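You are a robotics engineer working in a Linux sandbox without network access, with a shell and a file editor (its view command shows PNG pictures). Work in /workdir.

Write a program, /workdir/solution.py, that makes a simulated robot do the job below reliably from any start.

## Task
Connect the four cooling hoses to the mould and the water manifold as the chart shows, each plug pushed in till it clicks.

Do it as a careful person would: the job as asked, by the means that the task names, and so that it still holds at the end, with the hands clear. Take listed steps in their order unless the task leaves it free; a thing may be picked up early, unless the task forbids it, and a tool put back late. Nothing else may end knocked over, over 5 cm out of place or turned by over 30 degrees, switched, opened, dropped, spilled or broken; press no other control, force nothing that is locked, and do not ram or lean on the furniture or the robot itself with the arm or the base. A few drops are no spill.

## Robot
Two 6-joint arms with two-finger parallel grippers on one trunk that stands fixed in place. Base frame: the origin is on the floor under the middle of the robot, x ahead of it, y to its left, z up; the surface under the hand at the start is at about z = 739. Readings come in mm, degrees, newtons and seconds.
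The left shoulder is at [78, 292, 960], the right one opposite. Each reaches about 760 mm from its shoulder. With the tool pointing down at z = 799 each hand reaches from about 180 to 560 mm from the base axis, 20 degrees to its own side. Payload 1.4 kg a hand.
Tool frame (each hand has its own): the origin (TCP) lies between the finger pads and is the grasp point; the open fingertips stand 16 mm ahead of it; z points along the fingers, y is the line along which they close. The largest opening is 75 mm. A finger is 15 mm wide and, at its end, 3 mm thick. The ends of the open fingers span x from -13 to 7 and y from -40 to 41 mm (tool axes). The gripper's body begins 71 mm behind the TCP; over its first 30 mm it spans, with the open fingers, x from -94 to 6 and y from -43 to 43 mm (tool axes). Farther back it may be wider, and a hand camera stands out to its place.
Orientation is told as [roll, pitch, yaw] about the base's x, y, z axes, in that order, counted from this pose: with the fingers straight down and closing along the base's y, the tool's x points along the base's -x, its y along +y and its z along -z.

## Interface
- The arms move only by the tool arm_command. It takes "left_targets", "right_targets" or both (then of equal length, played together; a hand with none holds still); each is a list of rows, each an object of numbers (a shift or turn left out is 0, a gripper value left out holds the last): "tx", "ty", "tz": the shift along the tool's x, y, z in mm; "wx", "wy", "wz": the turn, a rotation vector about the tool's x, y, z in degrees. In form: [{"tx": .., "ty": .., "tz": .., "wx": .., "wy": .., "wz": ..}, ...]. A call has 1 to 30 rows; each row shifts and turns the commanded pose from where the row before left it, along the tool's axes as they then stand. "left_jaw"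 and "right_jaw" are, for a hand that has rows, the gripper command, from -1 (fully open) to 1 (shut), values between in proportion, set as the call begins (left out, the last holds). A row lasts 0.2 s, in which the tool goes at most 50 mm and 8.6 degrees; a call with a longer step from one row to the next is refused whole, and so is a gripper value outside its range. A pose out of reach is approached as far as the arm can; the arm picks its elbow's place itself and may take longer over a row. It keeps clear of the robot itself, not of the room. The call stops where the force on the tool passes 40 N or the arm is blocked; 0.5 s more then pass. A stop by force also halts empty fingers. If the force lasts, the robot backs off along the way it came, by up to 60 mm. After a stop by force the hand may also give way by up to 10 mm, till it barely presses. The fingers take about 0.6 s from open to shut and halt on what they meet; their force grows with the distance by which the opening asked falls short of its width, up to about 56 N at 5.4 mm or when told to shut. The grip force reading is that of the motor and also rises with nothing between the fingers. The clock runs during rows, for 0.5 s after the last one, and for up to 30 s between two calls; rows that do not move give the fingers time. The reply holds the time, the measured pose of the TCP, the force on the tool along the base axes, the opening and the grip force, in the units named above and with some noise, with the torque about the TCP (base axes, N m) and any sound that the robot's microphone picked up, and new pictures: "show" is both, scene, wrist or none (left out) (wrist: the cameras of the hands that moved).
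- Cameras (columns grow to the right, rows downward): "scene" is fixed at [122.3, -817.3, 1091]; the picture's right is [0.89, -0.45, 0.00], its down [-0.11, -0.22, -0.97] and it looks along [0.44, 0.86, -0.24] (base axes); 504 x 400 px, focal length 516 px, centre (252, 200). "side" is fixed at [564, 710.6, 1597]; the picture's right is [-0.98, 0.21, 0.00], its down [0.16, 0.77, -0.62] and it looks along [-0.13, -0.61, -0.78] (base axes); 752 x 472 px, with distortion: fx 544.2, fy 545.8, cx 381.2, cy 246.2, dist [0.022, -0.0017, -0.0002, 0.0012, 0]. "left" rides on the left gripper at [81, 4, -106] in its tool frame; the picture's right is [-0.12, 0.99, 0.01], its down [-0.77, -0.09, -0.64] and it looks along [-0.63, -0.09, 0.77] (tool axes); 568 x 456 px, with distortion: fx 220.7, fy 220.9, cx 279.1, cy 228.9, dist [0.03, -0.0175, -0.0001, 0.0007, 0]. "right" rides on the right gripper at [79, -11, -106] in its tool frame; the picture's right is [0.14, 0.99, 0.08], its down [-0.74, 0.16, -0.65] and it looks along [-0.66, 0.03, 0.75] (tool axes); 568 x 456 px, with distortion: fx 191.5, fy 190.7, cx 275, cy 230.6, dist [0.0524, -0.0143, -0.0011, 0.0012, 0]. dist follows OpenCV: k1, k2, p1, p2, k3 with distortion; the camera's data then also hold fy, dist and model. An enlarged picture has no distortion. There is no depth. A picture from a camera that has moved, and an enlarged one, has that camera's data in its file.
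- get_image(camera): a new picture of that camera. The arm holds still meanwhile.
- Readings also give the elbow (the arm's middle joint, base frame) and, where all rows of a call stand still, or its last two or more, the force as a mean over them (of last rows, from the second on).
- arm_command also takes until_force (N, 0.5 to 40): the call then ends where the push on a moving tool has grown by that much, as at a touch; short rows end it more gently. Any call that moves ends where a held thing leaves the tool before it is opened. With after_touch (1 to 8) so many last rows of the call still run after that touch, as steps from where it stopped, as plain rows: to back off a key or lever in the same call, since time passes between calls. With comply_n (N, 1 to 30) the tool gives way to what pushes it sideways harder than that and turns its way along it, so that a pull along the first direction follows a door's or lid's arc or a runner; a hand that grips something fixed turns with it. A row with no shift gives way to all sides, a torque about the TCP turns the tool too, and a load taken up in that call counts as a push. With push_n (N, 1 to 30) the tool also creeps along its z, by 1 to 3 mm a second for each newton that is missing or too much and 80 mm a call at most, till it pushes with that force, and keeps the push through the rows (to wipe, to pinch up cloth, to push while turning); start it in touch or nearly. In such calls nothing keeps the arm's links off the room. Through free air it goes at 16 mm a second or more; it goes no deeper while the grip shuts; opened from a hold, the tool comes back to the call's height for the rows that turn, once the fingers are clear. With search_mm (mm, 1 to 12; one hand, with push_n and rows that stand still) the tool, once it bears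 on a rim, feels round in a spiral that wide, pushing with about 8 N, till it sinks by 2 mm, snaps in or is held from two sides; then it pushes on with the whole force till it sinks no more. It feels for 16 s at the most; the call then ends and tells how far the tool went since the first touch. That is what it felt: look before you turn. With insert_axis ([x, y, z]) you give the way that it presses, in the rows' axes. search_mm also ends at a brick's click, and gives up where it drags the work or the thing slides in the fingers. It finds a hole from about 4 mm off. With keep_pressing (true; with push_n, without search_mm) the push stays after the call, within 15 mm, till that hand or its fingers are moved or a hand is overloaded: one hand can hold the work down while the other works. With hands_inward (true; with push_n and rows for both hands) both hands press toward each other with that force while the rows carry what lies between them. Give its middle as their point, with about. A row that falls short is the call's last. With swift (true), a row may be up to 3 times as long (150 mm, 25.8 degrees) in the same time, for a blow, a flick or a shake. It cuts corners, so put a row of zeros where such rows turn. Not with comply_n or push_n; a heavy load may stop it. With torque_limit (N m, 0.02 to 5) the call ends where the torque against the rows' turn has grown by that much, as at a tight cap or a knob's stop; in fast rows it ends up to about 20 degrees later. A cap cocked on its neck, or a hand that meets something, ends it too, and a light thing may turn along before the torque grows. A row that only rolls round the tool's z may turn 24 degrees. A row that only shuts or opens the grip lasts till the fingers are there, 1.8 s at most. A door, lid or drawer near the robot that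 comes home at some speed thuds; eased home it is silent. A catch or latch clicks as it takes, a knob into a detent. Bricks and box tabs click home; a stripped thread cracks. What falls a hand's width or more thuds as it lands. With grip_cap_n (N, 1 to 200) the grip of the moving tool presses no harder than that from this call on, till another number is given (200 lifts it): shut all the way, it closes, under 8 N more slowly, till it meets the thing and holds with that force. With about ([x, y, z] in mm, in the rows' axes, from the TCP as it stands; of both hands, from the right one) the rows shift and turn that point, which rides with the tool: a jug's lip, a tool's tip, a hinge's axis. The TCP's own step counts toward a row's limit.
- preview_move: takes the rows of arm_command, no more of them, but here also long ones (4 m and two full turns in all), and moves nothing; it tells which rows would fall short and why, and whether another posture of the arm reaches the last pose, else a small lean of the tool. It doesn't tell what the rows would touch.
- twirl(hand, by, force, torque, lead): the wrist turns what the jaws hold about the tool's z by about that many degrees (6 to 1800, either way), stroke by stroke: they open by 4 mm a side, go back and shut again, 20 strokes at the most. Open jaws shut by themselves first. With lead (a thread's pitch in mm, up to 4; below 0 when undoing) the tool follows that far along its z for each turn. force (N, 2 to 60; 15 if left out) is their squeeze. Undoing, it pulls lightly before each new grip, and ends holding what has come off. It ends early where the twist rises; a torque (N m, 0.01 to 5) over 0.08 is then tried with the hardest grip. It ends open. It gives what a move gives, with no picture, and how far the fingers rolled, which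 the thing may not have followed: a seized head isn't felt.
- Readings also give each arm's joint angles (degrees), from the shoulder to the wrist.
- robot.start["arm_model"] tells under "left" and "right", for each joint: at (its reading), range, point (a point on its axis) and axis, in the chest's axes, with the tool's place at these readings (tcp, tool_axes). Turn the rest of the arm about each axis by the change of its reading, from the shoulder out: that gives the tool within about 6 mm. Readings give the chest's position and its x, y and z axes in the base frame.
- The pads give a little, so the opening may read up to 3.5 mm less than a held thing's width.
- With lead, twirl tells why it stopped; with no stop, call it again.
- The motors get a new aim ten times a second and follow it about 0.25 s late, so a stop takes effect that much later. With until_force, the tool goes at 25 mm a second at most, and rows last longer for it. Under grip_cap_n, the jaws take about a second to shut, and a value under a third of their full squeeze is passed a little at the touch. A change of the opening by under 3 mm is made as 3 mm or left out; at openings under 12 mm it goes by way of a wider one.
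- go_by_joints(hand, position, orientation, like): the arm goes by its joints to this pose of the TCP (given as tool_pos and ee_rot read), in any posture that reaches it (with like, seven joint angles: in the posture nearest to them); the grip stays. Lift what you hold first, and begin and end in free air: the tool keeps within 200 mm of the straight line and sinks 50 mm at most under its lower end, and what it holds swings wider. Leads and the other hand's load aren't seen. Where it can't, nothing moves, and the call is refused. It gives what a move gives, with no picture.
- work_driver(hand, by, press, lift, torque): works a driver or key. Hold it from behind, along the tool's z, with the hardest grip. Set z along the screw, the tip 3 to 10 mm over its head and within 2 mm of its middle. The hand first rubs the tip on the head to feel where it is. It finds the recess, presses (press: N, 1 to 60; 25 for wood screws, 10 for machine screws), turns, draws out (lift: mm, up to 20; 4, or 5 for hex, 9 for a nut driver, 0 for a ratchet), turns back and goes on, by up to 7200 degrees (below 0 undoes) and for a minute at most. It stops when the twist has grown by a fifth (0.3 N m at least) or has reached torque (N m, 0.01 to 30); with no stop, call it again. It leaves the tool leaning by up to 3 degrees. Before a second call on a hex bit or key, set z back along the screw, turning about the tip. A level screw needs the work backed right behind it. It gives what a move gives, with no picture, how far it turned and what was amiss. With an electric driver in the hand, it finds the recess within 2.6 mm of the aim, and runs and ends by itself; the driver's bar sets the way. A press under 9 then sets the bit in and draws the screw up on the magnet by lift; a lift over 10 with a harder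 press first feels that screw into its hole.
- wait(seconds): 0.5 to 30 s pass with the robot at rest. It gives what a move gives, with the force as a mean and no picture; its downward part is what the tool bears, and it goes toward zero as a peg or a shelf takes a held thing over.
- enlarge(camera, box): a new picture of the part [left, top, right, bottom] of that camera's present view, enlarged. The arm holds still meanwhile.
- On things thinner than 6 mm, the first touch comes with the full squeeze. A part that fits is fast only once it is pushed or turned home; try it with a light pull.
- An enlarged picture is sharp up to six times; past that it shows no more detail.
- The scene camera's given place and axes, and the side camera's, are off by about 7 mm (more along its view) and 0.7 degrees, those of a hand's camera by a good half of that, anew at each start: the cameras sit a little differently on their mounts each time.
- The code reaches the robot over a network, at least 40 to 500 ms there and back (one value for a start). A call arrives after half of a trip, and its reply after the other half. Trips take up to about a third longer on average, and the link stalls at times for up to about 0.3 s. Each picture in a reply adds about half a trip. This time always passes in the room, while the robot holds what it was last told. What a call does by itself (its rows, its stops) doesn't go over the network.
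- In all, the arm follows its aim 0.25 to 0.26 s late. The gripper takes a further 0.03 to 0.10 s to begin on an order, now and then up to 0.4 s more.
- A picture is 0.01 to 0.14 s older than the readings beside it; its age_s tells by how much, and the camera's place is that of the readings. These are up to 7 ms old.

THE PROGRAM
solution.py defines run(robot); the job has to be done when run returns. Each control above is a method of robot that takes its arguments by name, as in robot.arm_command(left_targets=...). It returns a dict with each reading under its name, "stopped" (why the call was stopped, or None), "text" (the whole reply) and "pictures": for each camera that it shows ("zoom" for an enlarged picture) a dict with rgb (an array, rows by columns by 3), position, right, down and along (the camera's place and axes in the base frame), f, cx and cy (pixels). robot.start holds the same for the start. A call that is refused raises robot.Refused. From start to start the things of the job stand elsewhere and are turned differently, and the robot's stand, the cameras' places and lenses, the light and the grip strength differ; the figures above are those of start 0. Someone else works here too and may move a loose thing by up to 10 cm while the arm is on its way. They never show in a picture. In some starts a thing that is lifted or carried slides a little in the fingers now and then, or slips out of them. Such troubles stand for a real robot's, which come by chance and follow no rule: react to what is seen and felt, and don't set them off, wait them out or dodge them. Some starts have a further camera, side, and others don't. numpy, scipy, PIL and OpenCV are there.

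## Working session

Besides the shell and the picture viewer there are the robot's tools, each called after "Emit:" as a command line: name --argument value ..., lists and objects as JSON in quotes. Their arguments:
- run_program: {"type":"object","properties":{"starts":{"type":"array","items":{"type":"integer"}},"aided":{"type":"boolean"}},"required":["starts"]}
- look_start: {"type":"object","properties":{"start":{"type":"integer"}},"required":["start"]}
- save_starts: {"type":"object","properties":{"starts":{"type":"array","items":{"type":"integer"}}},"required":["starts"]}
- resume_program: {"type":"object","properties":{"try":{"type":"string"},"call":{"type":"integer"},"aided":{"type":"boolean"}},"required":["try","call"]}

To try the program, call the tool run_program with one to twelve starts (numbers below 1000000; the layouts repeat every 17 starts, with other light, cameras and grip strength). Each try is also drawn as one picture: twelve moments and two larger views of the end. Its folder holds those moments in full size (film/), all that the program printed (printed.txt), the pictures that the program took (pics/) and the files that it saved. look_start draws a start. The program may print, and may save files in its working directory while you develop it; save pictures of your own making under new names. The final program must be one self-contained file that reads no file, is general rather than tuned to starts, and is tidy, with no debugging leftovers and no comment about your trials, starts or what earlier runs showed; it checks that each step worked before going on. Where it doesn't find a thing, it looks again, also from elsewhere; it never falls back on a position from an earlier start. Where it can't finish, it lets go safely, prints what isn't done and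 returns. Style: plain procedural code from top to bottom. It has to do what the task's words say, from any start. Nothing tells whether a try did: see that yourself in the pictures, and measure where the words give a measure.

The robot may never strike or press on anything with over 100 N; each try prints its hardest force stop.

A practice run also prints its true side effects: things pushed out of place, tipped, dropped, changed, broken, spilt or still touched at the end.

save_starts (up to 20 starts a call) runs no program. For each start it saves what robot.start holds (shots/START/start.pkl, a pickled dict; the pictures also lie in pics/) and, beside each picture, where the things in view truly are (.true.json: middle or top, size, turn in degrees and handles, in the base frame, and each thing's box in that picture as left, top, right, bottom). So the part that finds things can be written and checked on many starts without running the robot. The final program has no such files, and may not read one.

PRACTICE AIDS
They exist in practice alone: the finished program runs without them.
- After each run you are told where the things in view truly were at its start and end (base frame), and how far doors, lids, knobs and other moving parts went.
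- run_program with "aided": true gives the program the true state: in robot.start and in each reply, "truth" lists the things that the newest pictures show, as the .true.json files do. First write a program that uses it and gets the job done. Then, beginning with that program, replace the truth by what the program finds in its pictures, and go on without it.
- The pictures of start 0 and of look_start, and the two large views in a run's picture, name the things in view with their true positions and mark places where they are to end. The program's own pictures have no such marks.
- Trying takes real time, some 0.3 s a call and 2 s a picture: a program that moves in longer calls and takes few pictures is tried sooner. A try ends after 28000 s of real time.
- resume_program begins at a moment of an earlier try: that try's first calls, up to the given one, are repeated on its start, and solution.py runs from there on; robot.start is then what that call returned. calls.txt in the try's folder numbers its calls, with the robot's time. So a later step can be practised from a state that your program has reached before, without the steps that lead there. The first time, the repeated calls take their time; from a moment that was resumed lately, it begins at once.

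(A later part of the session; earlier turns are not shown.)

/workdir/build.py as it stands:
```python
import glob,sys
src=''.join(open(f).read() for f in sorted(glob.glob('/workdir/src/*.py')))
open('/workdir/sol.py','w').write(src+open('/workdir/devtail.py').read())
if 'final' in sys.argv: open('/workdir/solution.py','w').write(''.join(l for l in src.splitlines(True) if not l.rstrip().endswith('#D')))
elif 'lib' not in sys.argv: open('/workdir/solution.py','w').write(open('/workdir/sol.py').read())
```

```bash
cd /workdir && python3 build.py && wc -l solution.py src/* && cat solution.py | sed -n 1,420p
```

```text
  1652 solution.py
    67 src/a_head.py
   281 src/b_kin.py
   122 src/c_cal.py
   178 src/d_rig.py
   183 src/e_plug.py
   283 src/f_plan.py
   349 src/g_act.py
   151 src/z_run.py
  3266 total
"""Plug four cooling hoses into a mould and its manifold as the chart behind them shows.

Lengths are in mm, angles in degrees, forces in N.  A pose is (position, rotation matrix).
"bot" holds the robot and what is known of it, "rig" the mould and manifold.
"""
import itertools

import cv2
import numpy as np
from scipy import ndimage, sparse
from scipy.optimize import least_squares
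from scipy.spatial.distance import cdist

HANDS = ("left", "right")
SIDE = {"left": 1, "right": -1}
OTHER = {"left": "right", "right": "left"}
UP = np.array([0.0, 0.0, 1.0])

# The arms: link lengths, joint ranges and how the joints give under torque.
SHOULDER = np.array([60.0, 300.0, 960.0])
UPPER_ARM, FOREARM, WRIST = 264.4, np.array([-59.9, 0.0, 245.1]), 74.3
TOOL = np.array([43.9, 0.0, 166.2])
JOINT_MIN = np.array([-145.0, -85.0, 30.0, -88.0, -88.0, -118.0])
JOINT_MAX = np.array([145.0, 115.0, 174.0, 88.0, 88.0, 118.0])
STIFFNESS = np.radians([80.0, 80.0, 80.0, 10.0, 10.0, 10.0])  # N m per degree
FLEX = np.array([0.045, 0.045, 0.04, 0.22, 0.22, 0.22])  # degrees per N m, unseen by the motors
PLAY = np.array([0.07, 0.07, 0.07, 0.17, 0.19, 0.17])  # degrees, unseen by the motors
ERROR_SPREAD = np.repeat([2.0, 2.0, 2.0, 4.0, 0.4], 3)  # joint zeros, arm shift, camera shift, camera turn
JOINT_NOISE = np.array([0.06, 0.03, 0.03, 0.06, 0.06, 0.06])
FINGERTIP = np.array([6.75, 0.0, 13.7])  # the corner of the shut fingers that the hand's camera sees

# The ports in the order in which the chart draws them from left to right: (to the left, above the table).
PORTS = {"1": (100, 74), "4": (60, 36), "2": (20, 74), "5": (-20, 36), "3": (-60, 74), "6": (-100, 36),
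         "FLOW": (35.3, 43.3), "RETURN": (-35.3, 43.3)}
MANIFOLD = -280.0  # the manifold's middle, to the left of the mould's
CHART_DOTS = np.float32([[0, 0], [40, 60], [80, 0], [120, 60], [160, 0], [200, 60], [282, 60], [346, 60]])
HUES = {"green": (137, 35), "yellow": (48, 25), "red": (0, 23), "blue": (224, 35)}  # middle, half width
# Blocks of the mould and the manifold in the rig's axes: (shift to the left, low corner, high corner).
BLOCKS = [(0, (0, -125, -50), (130, 125, 96)), (0, (-4, -144, -50), (134, 144, 14)), (0, (-4, -144, 96), (134, 144, 110)),
          (0, (12, -135, 96), (120, 135, 120)), (MANIFOLD, (0, -68, -50), (120, 68, 92)),
          (MANIFOLD, (-4, -92, -50), (60, 92, 6))]
BENCH = (-215, -720, -110), (170, 640, -8)  # its top is taken lower than it is, since the fingers may touch it
EDGE = BENCH[0][0]
TRUNK = (-300, -500, 700), (166, 500, 852)  # the plate that carries the arms, in the base frame

# Points on a plug's outline: (distance behind its tip, radius, angle round the rim from the side toward the tip).
SLEEVE = [(back, 6.3, 0) for back in (45, 48, 50, 52, 53)] + [(54.1, 6.3, angle) for angle in (-10, -20, -30, -38)]
BARREL = [(back, 8.7, 0) for back in range(15, 41, 3)] + [(12.6, 8.7, angle) for angle in (35, 42, 49)]
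NIPPLE = [(back, 3.9, 0) for back in (3, 4.5, 6, 7.5, 9)] + [(0, 2.9, angle) for angle in (55, 70, 85)]
HALF_OUTLINE = np.array(SLEEVE + BARREL + NIPPLE, float)
OUTLINE = np.vstack([HALF_OUTLINE, HALF_OUTLINE * [1, 1, -1] + [0, 0, 180]])
ON_SLEEVE = OUTLINE[:, 0] > 44
PLUG_RADIUS, SEAT_DEPTH, GRIP_WIDTH = 8.7, 12.6, 16.7
SHORT_HOSE = 295.0  # from behind one plug to the tip of the other

# A plug is held at the back of its barrel, with the hand leaning back so that it clears the mould's top plate.
HOLD_BACK, HOLD_LEAN = 44.0, 35.0
READY = {"yaw": 0, "lean": HOLD_LEAN, "roll": 0, "back": HOLD_BACK, "above": 7, "opening": 30}
# The two grasps by which one hand passes a plug to the other.
FROM_THE_FRONT = {"yaw": 180, "lean": 70, "back": 8, "above": 0, "opening": 45}
FROM_BEHIND = {"yaw": 0, "lean": HOLD_LEAN, "back": 43, "above": 8, "opening": 40}
PARKED = (290, 440, 1000, 0, 10)
LOOKOUTS = [(-150, 200, 0), (-100, 300, 0), (-190, 130, 0), (-80, 150, -25), (-200, 350, 20)]  # ahead, aside, yaw
WIDE, NARROW = (-1.2, -0.96, 1.2, 0.96), (-0.7, -0.7, 0.7, 0.4)
STANCES = [(400, 250, 1000, -20, 25), (330, 330, 900, -80, 30), (400, 420, 900, -45, 30), (300, 400, 880, -10, 35),
           (380, 300, 900, 45, 30), (380, 200, 900, 85, 30), (400, 130, 900, 15, 38), (370, 130, 890, -55, 52),
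           (300, 130, 870, -30, 25), (290, 250, 850, 0, 38), (360, 110, 930, 0, 20), (380, 160, 1080, -5, 65)]


# ---------------------------------------------------------------- geometry and kinematics

def unit(v):
    return v / np.linalg.norm(v, axis=-1, keepdims=True)


def turn(vector):
    """Rotation matrix of a rotation vector."""
    return cv2.Rodrigues(np.radians(np.array(vector, float)))[0]


def turn_vector(matrix):
    axis = (matrix - matrix.T)[[2, 0, 1], [1, 2, 0]] / 2
    sine = np.linalg.norm(axis)
    return axis * np.degrees(np.arctan2(sine, (np.trace(matrix) - 1) / 2)) / max(sine, 1e-12)


def heading(v):
    return np.degrees(np.arctan2(v[1], v[0]))


def wrap(angle):
    return (angle + 180) % 360 - 180


def plug_axes(yaw, pitch, roll=0.0):
    """Axes whose x points toward yaw, raised by pitch."""
    return turn([0, 0, yaw]) @ turn([0, -pitch, 0]) @ turn([roll, 0, 0])


def axes_along(axis, roll=0.0):
    return plug_axes(heading(axis), np.degrees(np.arcsin(axis[2])), roll)


def attitude(yaw, lean, roll=0.0):
    """Tool axes with the fingers leaning from straight down toward yaw, rolled about that direction."""
    return turn([0, 0, yaw]) @ turn([roll, 0, 0]) @ turn([0, -lean, 0]) @ np.diag([-1.0, 1.0, -1.0])


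def arm_chain(hand, q):
    """Points on the six joint axes followed by the TCP, the joint axes, and the tool's axes."""
    base = turn([0, 0, q[0]])
    upper, fore, wrist = (base @ turn([0, angle, 0]) for angle in np.cumsum(q[1:4]))
    tool = wrist @ turn([q[4], 0, 0]) @ turn([0, 0, q[5]])
    links = [SHOULDER * [1, SIDE[hand], 1], 20 * base[:, 0], UPPER_ARM * upper[:, 2], fore @ FOREARM,
             WRIST * wrist[:, 2], np.zeros(3), tool @ TOOL]
    axes = [UP, base[:, 1], base[:, 1], base[:, 1], wrist[:, 0], tool[:, 2]]
    return np.cumsum(links, axis=0), np.array(axes), tool


def forward(hand, q):
    points, _, tool = arm_chain(hand, q)
    return points[-1], tool


def inverse(hand, position, tool):
    """Joint angles for a pose; out of reach the elbow comes out straight, which is outside its range."""
    wrist = position - tool @ TOOL - SHOULDER * [1, SIDE[hand], 1]
    local = turn([0, 0, -heading(wrist)]) @ tool
    pitch = np.arctan2(local[0, 2], local[2, 2]) % (2 * np.pi)
    out = np.hypot(*wrist[:2]) - 20 - WRIST * np.sin(pitch)
    up = wrist[2] - WRIST * np.cos(pitch)
    a, b = UPPER_ARM, np.linalg.norm(FOREARM)
    bend = np.arccos(np.clip((out ** 2 + up ** 2 - a ** 2 - b ** 2) / (2 * a * b), -1, 1))
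    shoulder = np.arctan2(out, up) - np.arctan2(b * np.sin(bend), a + b * np.cos(bend))
    elbow = bend - np.arctan2(FOREARM[0], FOREARM[2])
    return np.degrees([np.radians(heading(wrist)), shoulder, elbow, pitch - shoulder - elbow,
                       -np.arcsin(local[1, 2]), np.arctan2(local[1, 0], local[1, 1])])


def joint_torques(hand, q, force, point):
    points, axes, _ = arm_chain(hand, q)
    return np.sum(np.cross(point - points[:6], force) * axes, axis=1) / 1000


def sag(hand, q, load=0.0):
    """How far the links stand from the motors' readings under their own weight and a load's torques."""
    points, axes, tool = arm_chain(hand, q)
    middles = np.vstack([(points[1:4] + points[2:5]) / 2, points[5] + 70 * tool[:, 2]])
    carried = np.array([13.7, 9.8, 5.9, 8.8]) * (np.arange(6)[:, None] <= [1, 2, 3, 5])
    moment = (carried @ middles - carried.sum(axis=1)[:, None] * points[:6]) / 1000
    torque = moment[:, 0] * axes[:, 1] - moment[:, 1] * axes[:, 0] + load
    return FLEX * torque + PLAY * np.tanh(torque / 0.15)


def true_pose(hand, errors, q, load=0.0):
    """The tool's pose at motor readings q.  errors: joint zeros, arm shift, camera shift, camera turn."""
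    position, tool = forward(hand, q + errors[:6] + sag(hand, q, load))
    return position + errors[6:9], tool


def joints_for(bot, hand, position, tool):
    """The motor readings at which the tool truly has this pose."""
    errors = bot["errors"][hand]
    q = inverse(hand, position - errors[6:9], tool)
    return q - errors[:6] - sag(hand, q)


def joint_room(q):
    return min(np.min(q - JOINT_MIN), np.min(JOINT_MAX - q))


# ---------------------------------------------------------------- moving

def read_pose(reply, hand):
    roll, pitch, yaw = reply[hand + "_ee_rot"]
    tool = turn([0, 0, yaw]) @ turn([0, pitch, 0]) @ attitude(0, 0, roll)
    return np.array(reply[hand + "_tool_pos"], float), tool


def tool_pose(bot, hand, load=0.0):
    return true_pose(hand, bot["errors"][hand], inverse(hand, *read_pose(bot["reply"], hand)), load)


def row_between(start, end):
    step = np.r_[start[1].T @ (end[0] - start[0]), turn_vector(start[1].T @ end[1])]
    return dict(zip(("tx", "ty", "tz", "wx", "wy", "wz"), step.tolist()))


def poses_through(hand, start, waypoints):
    """Commanded poses through joint waypoints, close enough together for one row each."""
    poses, q = [start], inverse(hand, *start)
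    for goal in waypoints:
        for count in itertools.count(1):
            part = poses[-1:] + [forward(hand, q + (goal - q) * (i + 1) / count) for i in range(count)]
            if all(np.linalg.norm(b[0] - a[0]) < 48 and np.linalg.norm(turn_vector(a[1].T @ b[1])) < 8.4
                   for a, b in zip(part, part[1:])):
                break
        poses, q = poses + part[1:], goal
    return poses


def drive(bot, paths, opening=None, rest=0):
    """Play joint waypoints for one or both hands, then rest some rows.  False if the robot stopped short."""
    poses = {hand: poses_through(hand, bot["command"][hand], path) for hand, path in paths.items()}
    length = max(map(len, poses.values())) + rest
    for first in range(0, length - 1, 30):
        arguments = {}
        for hand, own in poses.items():
            part = (own + own[-1:] * length)[first:min(first + 31, length)]
            arguments[hand + "_targets"] = [row_between(a, b) for a, b in zip(part, part[1:])]
            if opening is not None:
                arguments[hand + "_jaw"] = float(1 - opening / 37.5)
            bot["command"][hand] = part[-1]
        bot["reply"] = bot["robot"].arm_command(**arguments)
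        trace(bot, paths)  #D
        if bot["reply"]["stopped"] or "out of reach" in bot["reply"]["text"]:
            for hand in paths:
                bot["command"][hand] = read_pose(bot["reply"], hand)
            return False
    return True


def path_through(bot, hand, goals, step=35.0):
    """Joint waypoints that take the TCP in straight lines through the goal poses."""
    q, path = inverse(hand, *bot["command"][hand]), []
    for goal in goals:
        end = np.clip(joints_for(bot, hand, *goal), JOINT_MIN, JOINT_MAX)
        here, there = forward(hand, q)[0], forward(hand, end)[0]
        count = int(max(np.linalg.norm(there - here) / step, np.abs(end - q).max() / 6.5)) + 1
        for share in np.arange(1, count + 1) / count:
            blend = q + share * (end - q)
            straight = inverse(hand, here + share * (there - here), forward(hand, blend)[1])
            path.append(np.clip(straight, JOINT_MIN, JOINT_MAX))
        q = end
    return path


def move(bot, hand, goals, step=35.0, opening=None, rest=0):
    return drive(bot, {hand: path_through(bot, hand, goals, step)}, opening, rest)


def creep(bot, hand, goal, point, direction, gaps, tolerance, most_lead, lead=(0, 0, 0)):
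    """Near a pose along a direction, halting at the given gaps to steer a point of the tool back onto its line.

    Moving one way only keeps the joints' friction steady.  Returns the lead that the command needs, or None
    if something holds the hand back.
    """
    (position, tool), lead, halts = goal, np.array(lead, float), np.r_[gaps, gaps[-1] - 0.3 * np.arange(1, 8)]
    for i, (gap, next_gap) in enumerate(zip(halts, halts[1:])):
        if not move(bot, hand, [(position + lead - gap * direction, tool)], step=4 if i else 10):
            return None
        here, axes = tool_pose(bot, hand)
        miss = here - position + (axes - tool) @ point + gap * direction
        dbg("   creep", gap, miss)  #D
        if np.linalg.norm(lead - miss) > most_lead:
            dbg("  held back", lead - miss)  #D
            return None
        if i + 1 >= len(gaps) and np.linalg.norm(np.cross(miss, direction)) < tolerance:
            break
        ahead = max(miss @ direction, -0.5)
        if i > 0:
            lead -= 0.7 * np.clip(miss - ahead * direction, -8, 8) + np.clip(ahead - 1, 0, gap - next_gap) * direction
    return lead


def poses_between(start, end, count):
    swing = turn_vector(end[1] @ start[1].T)
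    return [(start[0] + share * (end[0] - start[0]), turn(share * swing) @ start[1]) for share in np.linspace(0, 1, count)]


def mirrored(hand, x, y, z, yaw, lean):
    return np.array([x, SIDE[hand] * y, z], float), attitude(SIDE[hand] * yaw, lean)


def move_both(bot, stance, opening=None, rest=0):
    """Take both hands to mirror images of one stance (x, y, z, yaw, lean) in free air."""
    return drive(bot, {hand: path_through(bot, hand, [mirrored(hand, *stance)]) for hand in HANDS}, opening, rest)


# ---------------------------------------------------------------- pictures

def picture_pose(picture):
    left, _, right = np.linalg.svd(np.array([picture["right"], picture["down"], picture["along"]]).T)
    return np.array(picture["position"], float), left @ right


def wake(robot):
    """Gather what the robot tells of itself at the start."""
    bot = {"robot": robot, "reply": robot.start, "lens": robot.start["pictures"], "command": {}, "mount": {}, "errors": {}}
    for hand in HANDS:
        position, tool = bot["command"][hand] = read_pose(robot.start, hand)
        eye, axes = picture_pose(robot.start["pictures"][hand])
        bot["mount"][hand] = tool.T @ (eye - position), tool.T @ axes
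        bot["errors"][hand] = np.zeros(15)
    return bot


def camera_pose(mount, errors, position, tool):
    return position + tool @ (mount[0] + errors[9:12]), tool @ turn(errors[12:15]) @ mount[1]


def place_view(bot, view):
    """Give a view the true poses of its tool and camera, as far as the arm's errors are known."""
    hand = view["hand"]
    view["tool"] = true_pose(hand, bot["errors"][hand], view["q"])
    view["eye"], view["axes"] = camera_pose(bot["mount"][hand], bot["errors"][hand], *view["tool"])
    return view


def look(bot, hand, window):
    """An undistorted picture by a hand's camera; window is (left, top, right, bottom) in focal lengths."""
    lens = bot["lens"][hand]
    height, width = lens["rgb"].shape[:2]
    box = np.array(window) * lens["f"] + [lens["cx"], lens["cy"]] * 2
    box = np.clip(box, [0, 0, 40, 40], [width - 40, height - 40, width, height])
    picture = bot["robot"].enlarge(camera=hand, box=[int(edge) for edge in box])["pictures"]["zoom"]
    eye, axes = picture_pose(picture)
    tool = axes @ bot["mount"][hand][1].T
    view = {"hand": hand, "rgb": np.asarray(picture["rgb"], np.uint8), "f": picture["f"],
            "centre": np.array([picture["cx"], picture["cy"]]) - 0.5,
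            "q": inverse(hand, eye - tool @ bot["mount"][hand][0], tool)}
    keep(bot, view)  #D
    return place_view(bot, view)


def look_at(bot, hand, points, margin=0.0):
    """A picture enlarged to the given points and a margin around them."""
    eye, axes = camera_pose(bot["mount"][hand], bot["errors"][hand], *tool_pose(bot, hand))
    local = (np.atleast_2d(points) - eye) @ axes
    depth = np.maximum(local[:, 2:], 20)
    return look(bot, hand, np.r_[((local[:, :2] - margin) / depth).min(axis=0),
                                 ((local[:, :2] + margin) / depth).max(axis=0)])


def project(view, points):
    local = (points - view["eye"]) @ view["axes"]
    return local[..., :2] / np.maximum(local[..., 2:], 1) * view["f"] + view["centre"]


def bearings(view, pixels):
    """Unit rays through pixels, in the camera's own axes."""
    flat = (np.reshape(pixels, (-1, 2)) - view["centre"]) / view["f"]
    return unit(np.c_[flat, np.ones(len(flat))])


def sample(image, pixels):
    """Values of an image at a two-dimensional array of pixels; zero outside it."""
    return cv2.remap(image, pixels.astype(np.float32), None, cv2.INTER_LINEAR)


# ---------------------------------------------------------------- measuring the arms' errors

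def features(views):
    """Rays, descriptors and angular sizes of the features in pictures taken from one place."""
    sift = cv2.SIFT_create(1500, contrastThreshold=0.015, enable_precise_upscale=True)
    rays, marks, sizes = [np.zeros((0, 3))], [np.zeros((0, 128), np.float32)], []
    for view in views:
        points, found = sift.detectAndCompute(cv2.cvtColor(view["rgb"], cv2.COLOR_RGB2GRAY), None)
        if points:
            rays.append(bearings(view, [point.pt for point in points]))
            marks.append(unit(np.sqrt(found) + 1e-6))
            sizes += [max(point.size, 2) / view["f"] for point in points]
    return np.vstack(rays), np.vstack(marks), np.array(sizes)


def shared_features(first, second, expected_turn):
    """Rows of (ray, ray, size) for the features of the room that show from two places."""
    likeness = first[1] @ second[1].T
    if min(likeness.shape) < 25:
        return np.zeros((0, 7))
    mate = likeness.argmax(axis=1)
    best = likeness.max(axis=1)
    pairs = np.c_[first[0], second[0][mate], np.hypot(first[2], second[2][mate])]
    moved = np.linalg.norm(pairs[:, :3] - pairs[:, 3:6], axis=1) > 0.03
    pairs = pairs[(best > 0.93) & (best >= likeness.max(axis=0)[mate]) & moved & (pairs[:, 6] < 0.04)]
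    if len(pairs) < 20:
        return pairs[:0]
    essential, fits = cv2.findEssentialMat(pairs[:, :2] / pairs[:, 2:3], pairs[:, 3:5] / pairs[:, 5:6], np.eye(3),
                                           cv2.USAC_MAGSAC, 0.999, 0.004)
    if essential is None or fits is None or fits.sum() < 20:
        return pairs[:0]
    agreement = max(np.trace(found.T @ expected_turn) for found in cv2.decomposeEssentialMat(essential[:3])[:2])
    return pairs[fits[:, 0] > 0] if agreement > 1 + 2 * np.cos(np.radians(16)) else pairs[:0]


def fingertip_ray(views):
    """The ray to the end of the shut fingers, which stay dark in one place of all pictures, or None."""
    greys = [cv2.cvtColor(view["rgb"], cv2.COLOR_RGB2GRAY) for view in views]
    position, tool = views[0]["tool"]
    tip = position + tool @ FINGERTIP
    outward = unit(np.cross(tool[:, 1], tip - views[0]["eye"]))
    across, along = np.meshgrid(np.arange(-20, 20, 0.1), np.arange(-22, 22, 0.1))
    pixels = project(views[0], tip + across[..., None] * tool[:, 1] + along[..., None] * outward)
    patch = sample(np.percentile(greys, 70, axis=0).astype(np.float32), pixels)
    labels, count = ndimage.label(patch < (np.percentile(patch[:40], 5) + np.percentile(patch, 70)) / 2)
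    for label in range(1, count + 1):
        rows, columns = np.nonzero(labels == label)
        end = rows > rows.max() - 40
        if rows.min() < 5 and 1200 < end.sum() < 3600:
            return bearings(views[0], pixels[rows.max(), int(round(columns[end].mean()))])[0]
    return None


def slopes(function, x, step=0.01):
    base = function(x)
    return np.array([(function(x + step * change) - base) / step for change in np.eye(len(x))]).T


def calibrate(bot, stations, tips):
    """Find the errors of both arms so that rays to the same feature meet and the fingertips show where they are.

    stations: lists of pictures, one list for each place of a camera.  tips: fingertip rays by hand.
    Returns the typical miss of two rays, in units of what the pictures can resolve.
    """
    found = [features(views) for views in stations]
    views = [views[0] for views in stations]
    links = [np.zeros((0, 9))]
    for i, j in itertools.combinations(range(len(views)), 2):
        pairs = shared_features(found[i], found[j], views[j]["axes"].T @ views[i]["axes"])
        links.append(np.c_[pairs, np.tile([i, j], (len(pairs), 1))])
```

Emit:
run_program --starts '[0,2,4,5,6,9,10,12,14,16,20,28]' --aided true

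```text
start 0: the program ran to its end; ended at 852 s after 602 calls; force stops 0; side effects: none; picture: runs/021_start0/film.png
truly, at the start (base frame, mm): blue hose middle [311.0, 59.0, 744.0]; blue hose plug middle [349.0, 340.0, 748.0], turned -16.0 degrees; blue hose plug middle [307.0, -226.0, 748.0], turned -180.0 degrees; red hose middle [389.0, 82.0, 744.0]; red hose plug middle [412.0, 356.0, 748.0], turned -4.0 degrees; red hose plug middle [363.0, -192.0, 748.0], turned 167.0 degrees; yellow hose middle [457.0, 258.0, 745.0]; yellow hose plug middle [455.0, 404.0, 748.0], turned -164.0 degrees; yellow hose plug middle [421.0, 112.0, 748.0], turned -14.0 degrees; green hose middle [445.0, -163.0, 745.0]; green hose plug middle [456.0, -22.0, 748.0], turned 177.0 degrees; green hose plug middle [450.0, -303.0, 748.0], turned 7.0 degrees
truly, at the end (base frame, mm): blue hose middle [352.0, 57.0, 781.0]; blue hose plug middle [483.0, 227.0, 819.0], turned -94.0 degrees; blue hose plug middle [465.0, -120.0, 786.0], turned -130.0 degrees; red hose middle [365.0, -2.0, 765.0]; red hose plug middle [481.0, 185.0, 779.0], turned -92.0 degrees; red hose plug middle [461.0, -193.0, 786.0], turned -99.0 degrees; yellow hose middle [398.0, 84.0, 782.0]; yellow hose plug middle [472.0, 19.0, 778.0], turned -92.0 degrees; yellow hose plug middle [479.0, 143.0, 818.0], turned -168.0 degrees; green hose middle [395.0, 80.0, 797.0]; green hose plug middle [477.0, 102.0, 779.0], turned 88.0 degrees; green hose plug middle [474.0, 59.0, 818.0], turned 90.0 degrees
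All four hoses are connected.

start 2: the program ran to its end; ended at 1396 s after 762 calls; force stops 0; side effects: none; picture: runs/021_start2/film.png
truly, at the start (base frame, mm): blue hose middle [363.0, 164.0, 749.0]; blue hose plug middle [299.0, 440.0, 751.0], turned 13.0 degrees; blue hose plug middle [421.0, -115.0, 752.0], turned -148.0 degrees; red hose middle [400.0, -12.0, 747.0]; red hose plug middle [397.0, 263.0, 751.0], turned -1.0 degrees; red hose plug middle [408.0, -286.0, 751.0], turned 178.0 degrees; yellow hose middle [465.0, 298.0, 748.0]; yellow hose plug middle [475.0, 436.0, 751.0], turned -159.0 degrees; yellow hose plug middle [454.0, 153.0, 751.0], turned -1.0 degrees; green hose middle [345.0, -82.0, 748.0]; green hose plug middle [342.0, 57.0, 751.0], turned 6.0 degrees; green hose plug middle [331.0, -221.0, 751.0], turned 177.0 degrees; cooling chart middle [817.0, -158.0, 883.0], turned -80.0 degrees
truly, at the end (base frame, mm): blue hose middle [359.0, 89.0, 783.0]; blue hose plug middle [464.0, 275.0, 820.0], turned -84.0 degrees; blue hose plug middle [497.0, -69.0, 788.0], turned -90.0 degrees; red hose middle [381.0, 32.0, 768.0]; red hose plug middle [468.0, 234.0, 781.0], turned -82.0 degrees; red hose plug middle [504.0, -140.0, 788.0], turned 99.0 degrees; yellow hose middle [404.0, 124.0, 783.0]; yellow hose plug middle [483.0, 72.0, 781.0], turned -83.0 degrees; yellow hose plug middle [471.0, 194.0, 819.0], turned 141.0 degrees; green hose middle [398.0, 126.0, 797.0]; green hose plug middle [475.0, 154.0, 781.0], turned -146.0 degrees; green hose plug middle [479.0, 112.0, 819.0], turned -84.0 degrees
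All four hoses are connected.

start 4: the program ran to its end; ended at 1131 s after 699 calls; force stops 0; side effects: none; picture: runs/021_start4/film.png
truly, at the start (base frame, mm): blue hose middle [331.0, 20.0, 749.0]; blue hose plug middle [318.0, 302.0, 754.0], turned -4.0 degrees; blue hose plug middle [390.0, -255.0, 754.0], turned -163.0 degrees; red hose middle [470.0, -117.0, 751.0]; red hose plug middle [477.0, 157.0, 755.0], turned -82.0 degrees; red hose plug middle [459.0, -391.0, 754.0], turned 9.0 degrees; yellow hose middle [468.0, 78.0, 750.0]; yellow hose plug middle [507.0, 223.0, 754.0], turned 162.0 degrees; yellow hose plug middle [428.0, -68.0, 754.0], turned -13.0 degrees; green hose middle [425.0, -260.0, 750.0]; green hose plug middle [421.0, -121.0, 754.0], turned 18.0 degrees; green hose plug middle [420.0, -399.0, 754.0], turned 5.0 degrees
truly, at the end (base frame, mm): blue hose middle [353.0, -63.0, 782.0]; blue hose plug middle [480.0, 107.0, 820.0], turned -88.0 degrees; blue hose plug middle [469.0, -236.0, 789.0], turned -107.0 degrees; red hose middle [365.0, -120.0, 769.0]; red hose plug middle [479.0, 67.0, 782.0], turned -87.0 degrees; red hose plug middle [465.0, -306.0, 789.0], turned 130.0 degrees; yellow hose middle [397.0, -27.0, 786.0]; yellow hose plug middle [473.0, -90.0, 782.0], turned -17.0 degrees; yellow hose plug middle [477.0, 28.0, 819.0], turned 99.0 degrees; green hose middle [396.0, -31.0, 799.0]; green hose plug middle [476.0, -11.0, 783.0], turned 93.0 degrees; green hose plug middle [475.0, -52.0, 820.0], turned 126.0 degrees
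All four hoses are connected.

start 5: the program ran to its end; ended at 1153 s after 782 calls; force stops 0; side effects: none; picture: runs/021_start5/film.png
truly, at the start (base frame, mm): blue hose middle [449.0, 94.0, 745.0]; blue hose plug middle [450.0, 372.0, 742.0], turned -169.0 degrees; blue hose plug middle [367.0, -171.0, 742.0], turned -36.0 degrees; red hose middle [360.0, -10.0, 738.0]; red hose plug middle [371.0, 263.0, 742.0], turned 6.0 degrees; red hose plug middle [344.0, -283.0, 742.0], turned 7.0 degrees; yellow hose middle [481.0, 138.0, 739.0]; yellow hose plug middle [503.0, 286.0, 742.0], turned -5.0 degrees; yellow hose plug middle [430.0, -3.0, 742.0], turned 154.0 degrees; green hose middle [435.0, -166.0, 739.0]; green hose plug middle [403.0, -31.0, 742.0], turned 92.0 degrees; green hose plug middle [438.0, -297.0, 742.0], turned -22.0 degrees
truly, at the end (base frame, mm): blue hose middle [367.0, -28.0, 766.0]; blue hose plug middle [496.0, 140.0, 808.0], turned -92.0 degrees; blue hose plug middle [478.0, -202.0, 778.0], turned -121.0 degrees; red hose middle [375.0, -83.0, 760.0]; red hose plug middle [493.0, 100.0, 770.0], turned -88.0 degrees; red hose plug middle [473.0, -271.0, 778.0], turned -103.0 degrees; yellow hose middle [412.0, 8.0, 771.0]; yellow hose plug middle [491.0, 62.0, 807.0], turned 46.0 degrees; yellow hose plug middle [485.0, -56.0, 770.0], turned 88.0 degrees; green hose middle [411.0, 4.0, 783.0]; green hose plug middle [487.0, -17.0, 807.0], turned 51.0 degrees; green hose plug middle [489.0, 23.0, 771.0], turned -93.0 degrees
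All four hoses are connected.

start 6: the program ran to its end; ended at 1210 s after 799 calls; force stops 1, the hardest at 40 N; side effects: none; picture: runs/021_start6/film.png
truly, at the start (base frame, mm): blue hose middle [349.0, -17.0, 747.0]; blue hose plug middle [359.0, 267.0, 752.0], turned 11.0 degrees; blue hose plug middle [303.0, -297.0, 752.0], turned -12.0 degrees; red hose middle [388.0, -174.0, 747.0]; red hose plug middle [406.0, 100.0, 752.0], turned -10.0 degrees; red hose plug middle [401.0, -448.0, 752.0], turned -179.0 degrees; yellow hose middle [486.0, 106.0, 748.0]; yellow hose plug middle [479.0, 251.0, 752.0], turned 19.0 degrees; yellow hose plug middle [464.0, -42.0, 752.0], turned 172.0 degrees; green hose middle [467.0, -405.0, 752.0]; green hose plug middle [458.0, -266.0, 752.0], turned -179.0 degrees; green hose plug middle [479.0, -533.0, 752.0], turned -36.0 degrees
truly, at the end (base frame, mm): blue hose middle [368.0, -137.0, 778.0]; blue hose plug middle [511.0, 22.0, 821.0], turned -94.0 degrees; blue hose plug middle [467.0, -321.0, 789.0], turned -107.0 degrees; red hose middle [377.0, -198.0, 773.0]; red hose plug middle [506.0, -20.0, 781.0], turned -92.0 degrees; red hose plug middle [461.0, -394.0, 789.0], turned -119.0 degrees; yellow hose middle [418.0, -111.0, 782.0]; yellow hose plug middle [486.0, -182.0, 781.0], turned 70.0 degrees; yellow hose plug middle [501.0, -60.0, 820.0], turned -127.0 degrees; green hose middle [416.0, -119.0, 792.0]; green hose plug middle [491.0, -142.0, 820.0], turned 80.0 degrees; green hose plug middle [496.0, -100.0, 783.0], turned -96.0 degrees
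Not connected: FLOW

start 9: the program ran to its end; ended at 1205 s after 755 calls; force stops 2, the hardest at 40 N; side effects: none; picture: runs/021_start9/film.png
truly, at the start (base frame, mm): blue hose middle [371.0, -95.0, 741.0]; blue hose plug middle [327.0, 178.0, 745.0], turned -160.0 degrees; blue hose plug middle [314.0, -368.0, 745.0], turned -24.0 degrees; red hose middle [444.0, -36.0, 741.0]; red hose plug middle [484.0, 236.0, 746.0], turned 16.0 degrees; red hose plug middle [395.0, -307.0, 745.0], turned 167.0 degrees; yellow hose middle [485.0, 185.0, 745.0]; yellow hose plug middle [512.0, 335.0, 745.0], turned 175.0 degrees; yellow hose plug middle [450.0, 36.0, 745.0], turned -17.0 degrees; green hose middle [450.0, -170.0, 742.0]; green hose plug middle [466.0, -28.0, 745.0], turned -6.0 degrees; green hose plug middle [440.0, -311.0, 745.0], turned 178.0 degrees
truly, at the end (base frame, mm): blue hose middle [358.0, -59.0, 776.0]; blue hose plug middle [478.0, 118.0, 815.0], turned -86.0 degrees; blue hose plug middle [483.0, -229.0, 783.0], turned -98.0 degrees; red hose middle [375.0, -118.0, 763.0]; red hose plug middle [479.0, 76.0, 775.0], turned -82.0 degrees; red hose plug middle [484.0, -302.0, 783.0], turned -106.0 degrees; yellow hose middle [401.0, -24.0, 787.0]; yellow hose plug middle [479.0, 34.0, 814.0], turned 91.0 degrees; yellow hose plug middle [481.0, -90.0, 775.0], turned 89.0 degrees; green hose middle [398.0, -30.0, 796.0]; green hose plug middle [476.0, -6.0, 776.0], turned 90.0 degrees; green hose plug middle [481.0, -50.0, 815.0], turned 123.0 degrees
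Not connected: 5

start 10: the program ran to its end; ended at 1124 s after 700 calls; force stops 0; side effects: none; picture: runs/021_start10/film.png
truly, at the start (base frame, mm): blue hose middle [362.0, 219.0, 746.0]; blue hose plug middle [363.0, 504.0, 751.0], turned -2.0 degrees; blue hose plug middle [360.0, -67.0, 751.0], turned -2.0 degrees; red hose middle [434.0, 91.0, 746.0]; red hose plug middle [449.0, 364.0, 751.0], turned -13.0 degrees; red hose plug middle [492.0, -172.0, 751.0], turned -159.0 degrees; yellow hose middle [509.0, 267.0, 748.0]; yellow hose plug middle [525.0, 419.0, 751.0], turned 176.0 degrees; yellow hose plug middle [486.0, 116.0, 751.0], turned -10.0 degrees; green hose middle [548.0, -159.0, 748.0]; green hose plug middle [518.0, -22.0, 751.0], turned -171.0 degrees; green hose plug middle [619.0, -276.0, 751.0], turned 39.0 degrees
truly, at the end (base frame, mm): blue hose middle [406.0, 114.0, 782.0]; blue hose plug middle [517.0, 298.0, 821.0], turned -84.0 degrees; blue hose plug middle [539.0, -49.0, 789.0], turned -95.0 degrees; red hose middle [427.0, 56.0, 767.0]; red hose plug middle [520.0, 255.0, 781.0], turned -84.0 degrees; red hose plug middle [545.0, -123.0, 789.0], turned 142.0 degrees; yellow hose middle [447.0, 143.0, 793.0]; yellow hose plug middle [522.0, 213.0, 821.0], turned 78.0 degrees; yellow hose plug middle [531.0, 88.0, 781.0], turned 94.0 degrees; green hose middle [446.0, 143.0, 806.0]; green hose plug middle [528.0, 129.0, 821.0], turned 95.0 degrees; green hose plug middle [525.0, 172.0, 782.0], turned 92.0 degrees
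All four hoses are connected.

start 12: the program ran to its end; ended at 1119 s after 761 calls; force stops 0; side effects: none; picture: runs/021_start12/film.png
truly, at the start (base frame, mm): blue hose middle [381.0, 78.0, 741.0]; blue hose plug middle [404.0, 362.0, 746.0], turned -3.0 degrees; blue hose plug middle [357.0, -205.0, 746.0], turned 57.0 degrees; red hose middle [415.0, -47.0, 744.0]; red hose plug middle [342.0, 207.0, 746.0], turned -132.0 degrees; red hose plug middle [394.0, -316.0, 745.0], turned -16.0 degrees; yellow hose middle [508.0, 239.0, 743.0]; yellow hose plug middle [532.0, 381.0, 745.0], turned -11.0 degrees; yellow hose plug middle [470.0, 99.0, 745.0], turned 174.0 degrees; green hose middle [446.0, -243.0, 749.0]; green hose plug middle [475.0, -110.0, 745.0], turned -15.0 degrees; green hose plug middle [478.0, -343.0, 749.0], turned -115.0 degrees
truly, at the end (base frame, mm): blue hose middle [375.0, -22.0, 776.0]; blue hose plug middle [502.0, 150.0, 814.0], turned -90.0 degrees; blue hose plug middle [493.0, -195.0, 783.0], turned -98.0 degrees; red hose middle [390.0, -81.0, 761.0]; red hose plug middle [501.0, 109.0, 775.0], turned -88.0 degrees; red hose plug middle [492.0, -268.0, 783.0], turned -115.0 degrees; yellow hose middle [425.0, 5.0, 776.0]; yellow hose plug middle [500.0, 68.0, 813.0], turned -69.0 degrees; yellow hose plug middle [497.0, -55.0, 775.0], turned 90.0 degrees; green hose middle [420.0, 2.0, 787.0]; green hose plug middle [497.0, -14.0, 813.0], turned -88.0 degrees; green hose plug middle [499.0, 27.0, 776.0], turned -90.0 degrees
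All four hoses are connected.

start 14: the program ran to its end; ended at 850 s after 597 calls; force stops 0; side effects: none; picture: runs/021_start14/film.png
truly, at the start (base frame, mm): blue hose middle [342.0, 147.0, 748.0]; blue hose plug middle [346.0, 430.0, 752.0], turned 7.0 degrees; blue hose plug middle [327.0, -137.0, 752.0], turned 0.0 degrees; red hose middle [379.0, 37.0, 748.0]; red hose plug middle [397.0, 310.0, 752.0], turned -2.0 degrees; red hose plug middle [358.0, -236.0, 752.0], turned 6.0 degrees; yellow hose middle [439.0, 242.0, 749.0]; yellow hose plug middle [416.0, 390.0, 752.0], turned 13.0 degrees; yellow hose plug middle [454.0, 92.0, 752.0], turned -173.0 degrees; green hose middle [460.0, -171.0, 749.0]; green hose plug middle [429.0, -33.0, 752.0], turned -165.0 degrees; green hose plug middle [492.0, -308.0, 752.0], turned 17.0 degrees
truly, at the end (base frame, mm): blue hose middle [357.0, 56.0, 781.0]; blue hose plug middle [473.0, 235.0, 819.0], turned -87.0 degrees; blue hose plug middle [485.0, -109.0, 788.0], turned -126.0 degrees; red hose middle [375.0, 0.0, 766.0]; red hose plug middle [474.0, 194.0, 781.0], turned 69.0 degrees; red hose plug middle [488.0, -180.0, 788.0], turned 95.0 degrees; yellow hose middle [400.0, 92.0, 784.0]; yellow hose plug middle [480.0, 35.0, 781.0], turned -86.0 degrees; yellow hose plug middle [475.0, 155.0, 818.0], turned 110.0 degrees; green hose middle [398.0, 88.0, 798.0]; green hose plug middle [477.0, 115.0, 781.0], turned 92.0 degrees; green hose plug middle [478.0, 74.0, 819.0], turned 109.0 degrees
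All four hoses are connected.

start 16: the program ran to its end; ended at 1143 s after 717 calls; force stops 0; side effects: none; picture: runs/021_start16/film.png
truly, at the start (base frame, mm): blue hose middle [374.0, 45.0, 755.0]; blue hose plug middle [373.0, 327.0, 757.0], turned 1.0 degrees; blue hose plug middle [389.0, -232.0, 758.0], turned -146.0 degrees; red hose middle [334.0, -19.0, 753.0]; red hose plug middle [330.0, 250.0, 757.0], turned 16.0 degrees; red hose plug middle [271.0, -283.0, 757.0], turned -20.0 degrees; yellow hose middle [457.0, 231.0, 754.0]; yellow hose plug middle [494.0, 375.0, 757.0], turned -2.0 degrees; yellow hose plug middle [418.0, 88.0, 757.0], turned 172.0 degrees; green hose middle [424.0, -199.0, 754.0]; green hose plug middle [390.0, -64.0, 757.0], turned 17.0 degrees; green hose plug middle [432.0, -338.0, 757.0], turned -180.0 degrees
truly, at the end (base frame, mm): blue hose middle [341.0, -13.0, 781.0]; blue hose plug middle [466.0, 161.0, 824.0], turned -92.0 degrees; blue hose plug middle [449.0, -182.0, 793.0], turned -98.0 degrees; red hose middle [347.0, -64.0, 774.0]; red hose plug middle [463.0, 121.0, 786.0], turned -86.0 degrees; red hose plug middle [445.0, -252.0, 794.0], turned -94.0 degrees; yellow hose middle [381.0, 25.0, 791.0]; yellow hose plug middle [456.0, -37.0, 786.0], turned -93.0 degrees; yellow hose plug middle [462.0, 82.0, 823.0], turned -115.0 degrees; green hose middle [380.0, 27.0, 802.0]; green hose plug middle [460.0, 43.0, 786.0], turned -94.0 degrees; green hose plug middle [457.0, 2.0, 824.0], turned -91.0 degrees
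All four hoses are connected.

start 20: the program ran to its end; ended at 1049 s after 693 calls; force stops 0; side effects: none; picture: runs/021_start20/film.png
truly, at the start (base frame, mm): blue hose middle [337.0, 101.0, 736.0]; blue hose plug middle [370.0, 384.0, 741.0], turned -9.0 degrees; blue hose plug middle [308.0, -183.0, 741.0], turned -4.0 degrees; red hose middle [383.0, -12.0, 737.0]; red hose plug middle [446.0, 254.0, 741.0], turned -20.0 degrees; red hose plug middle [348.0, -283.0, 741.0], turned -11.0 degrees; yellow hose middle [492.0, 270.0, 738.0]; yellow hose plug middle [554.0, 408.0, 741.0], turned -30.0 degrees; yellow hose plug middle [445.0, 125.0, 741.0], turned 165.0 degrees; green hose middle [445.0, -141.0, 738.0]; green hose plug middle [474.0, -2.0, 741.0], turned 168.0 degrees; green hose plug middle [414.0, -279.0, 741.0], turned -16.0 degrees
truly, at the end (base frame, mm): blue hose middle [352.0, 66.0, 773.0]; blue hose plug middle [484.0, 234.0, 810.0], turned -92.0 degrees; blue hose plug middle [465.0, -111.0, 778.0], turned -100.0 degrees; red hose middle [365.0, 7.0, 757.0]; red hose plug middle [482.0, 193.0, 770.0], turned 83.0 degrees; red hose plug middle [461.0, -183.0, 778.0], turned 89.0 degrees; yellow hose middle [399.0, 96.0, 774.0]; yellow hose plug middle [480.0, 153.0, 809.0], turned -71.0 degrees; yellow hose plug middle [473.0, 30.0, 770.0], turned 88.0 degrees; green hose middle [397.0, 92.0, 787.0]; green hose plug middle [478.0, 112.0, 771.0], turned 87.0 degrees; green hose plug middle [475.0, 70.0, 809.0], turned 92.0 degrees
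All four hoses are connected.

start 28: the program ran to its end; ended at 1124 s after 720 calls; force stops 0; side effects: none; picture: runs/021_start28/film.png
truly, at the start (base frame, mm): blue hose middle [352.0, 86.0, 750.0]; blue hose plug middle [347.0, 369.0, 754.0], turned -1.0 degrees; blue hose plug middle [368.0, -198.0, 754.0], turned 2.0 degrees; red hose middle [426.0, -19.0, 753.0]; red hose plug middle [391.0, 251.0, 755.0], turned -144.0 degrees; red hose plug middle [436.0, -293.0, 754.0], turned 1.0 degrees; yellow hose middle [418.0, 283.0, 751.0]; yellow hose plug middle [439.0, 434.0, 754.0], turned 174.0 degrees; yellow hose plug middle [398.0, 133.0, 754.0], turned -3.0 degrees; green hose middle [487.0, -47.0, 752.0]; green hose plug middle [494.0, 80.0, 754.0], turned -32.0 degrees; green hose plug middle [491.0, -184.0, 754.0], turned -174.0 degrees; cooling chart middle [803.0, -133.0, 878.0], turned -101.0 degrees
truly, at the end (base frame, mm): blue hose middle [392.0, 88.0, 780.0]; blue hose plug middle [510.0, 265.0, 821.0], turned -53.0 degrees; blue hose plug middle [514.0, -79.0, 790.0], turned 93.0 degrees; red hose middle [405.0, 34.0, 774.0]; red hose plug middle [511.0, 225.0, 783.0], turned 88.0 degrees; red hose plug middle [514.0, -150.0, 790.0], turned 93.0 degrees; yellow hose middle [435.0, 117.0, 797.0]; yellow hose plug middle [511.0, 185.0, 821.0], turned 86.0 degrees; yellow hose plug middle [512.0, 64.0, 782.0], turned 93.0 degrees; green hose middle [438.0, 110.0, 806.0]; green hose plug middle [512.0, 104.0, 821.0], turned -88.0 degrees; green hose plug middle [511.0, 145.0, 783.0], turned 93.0 degrees
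All four hoses are connected.
```

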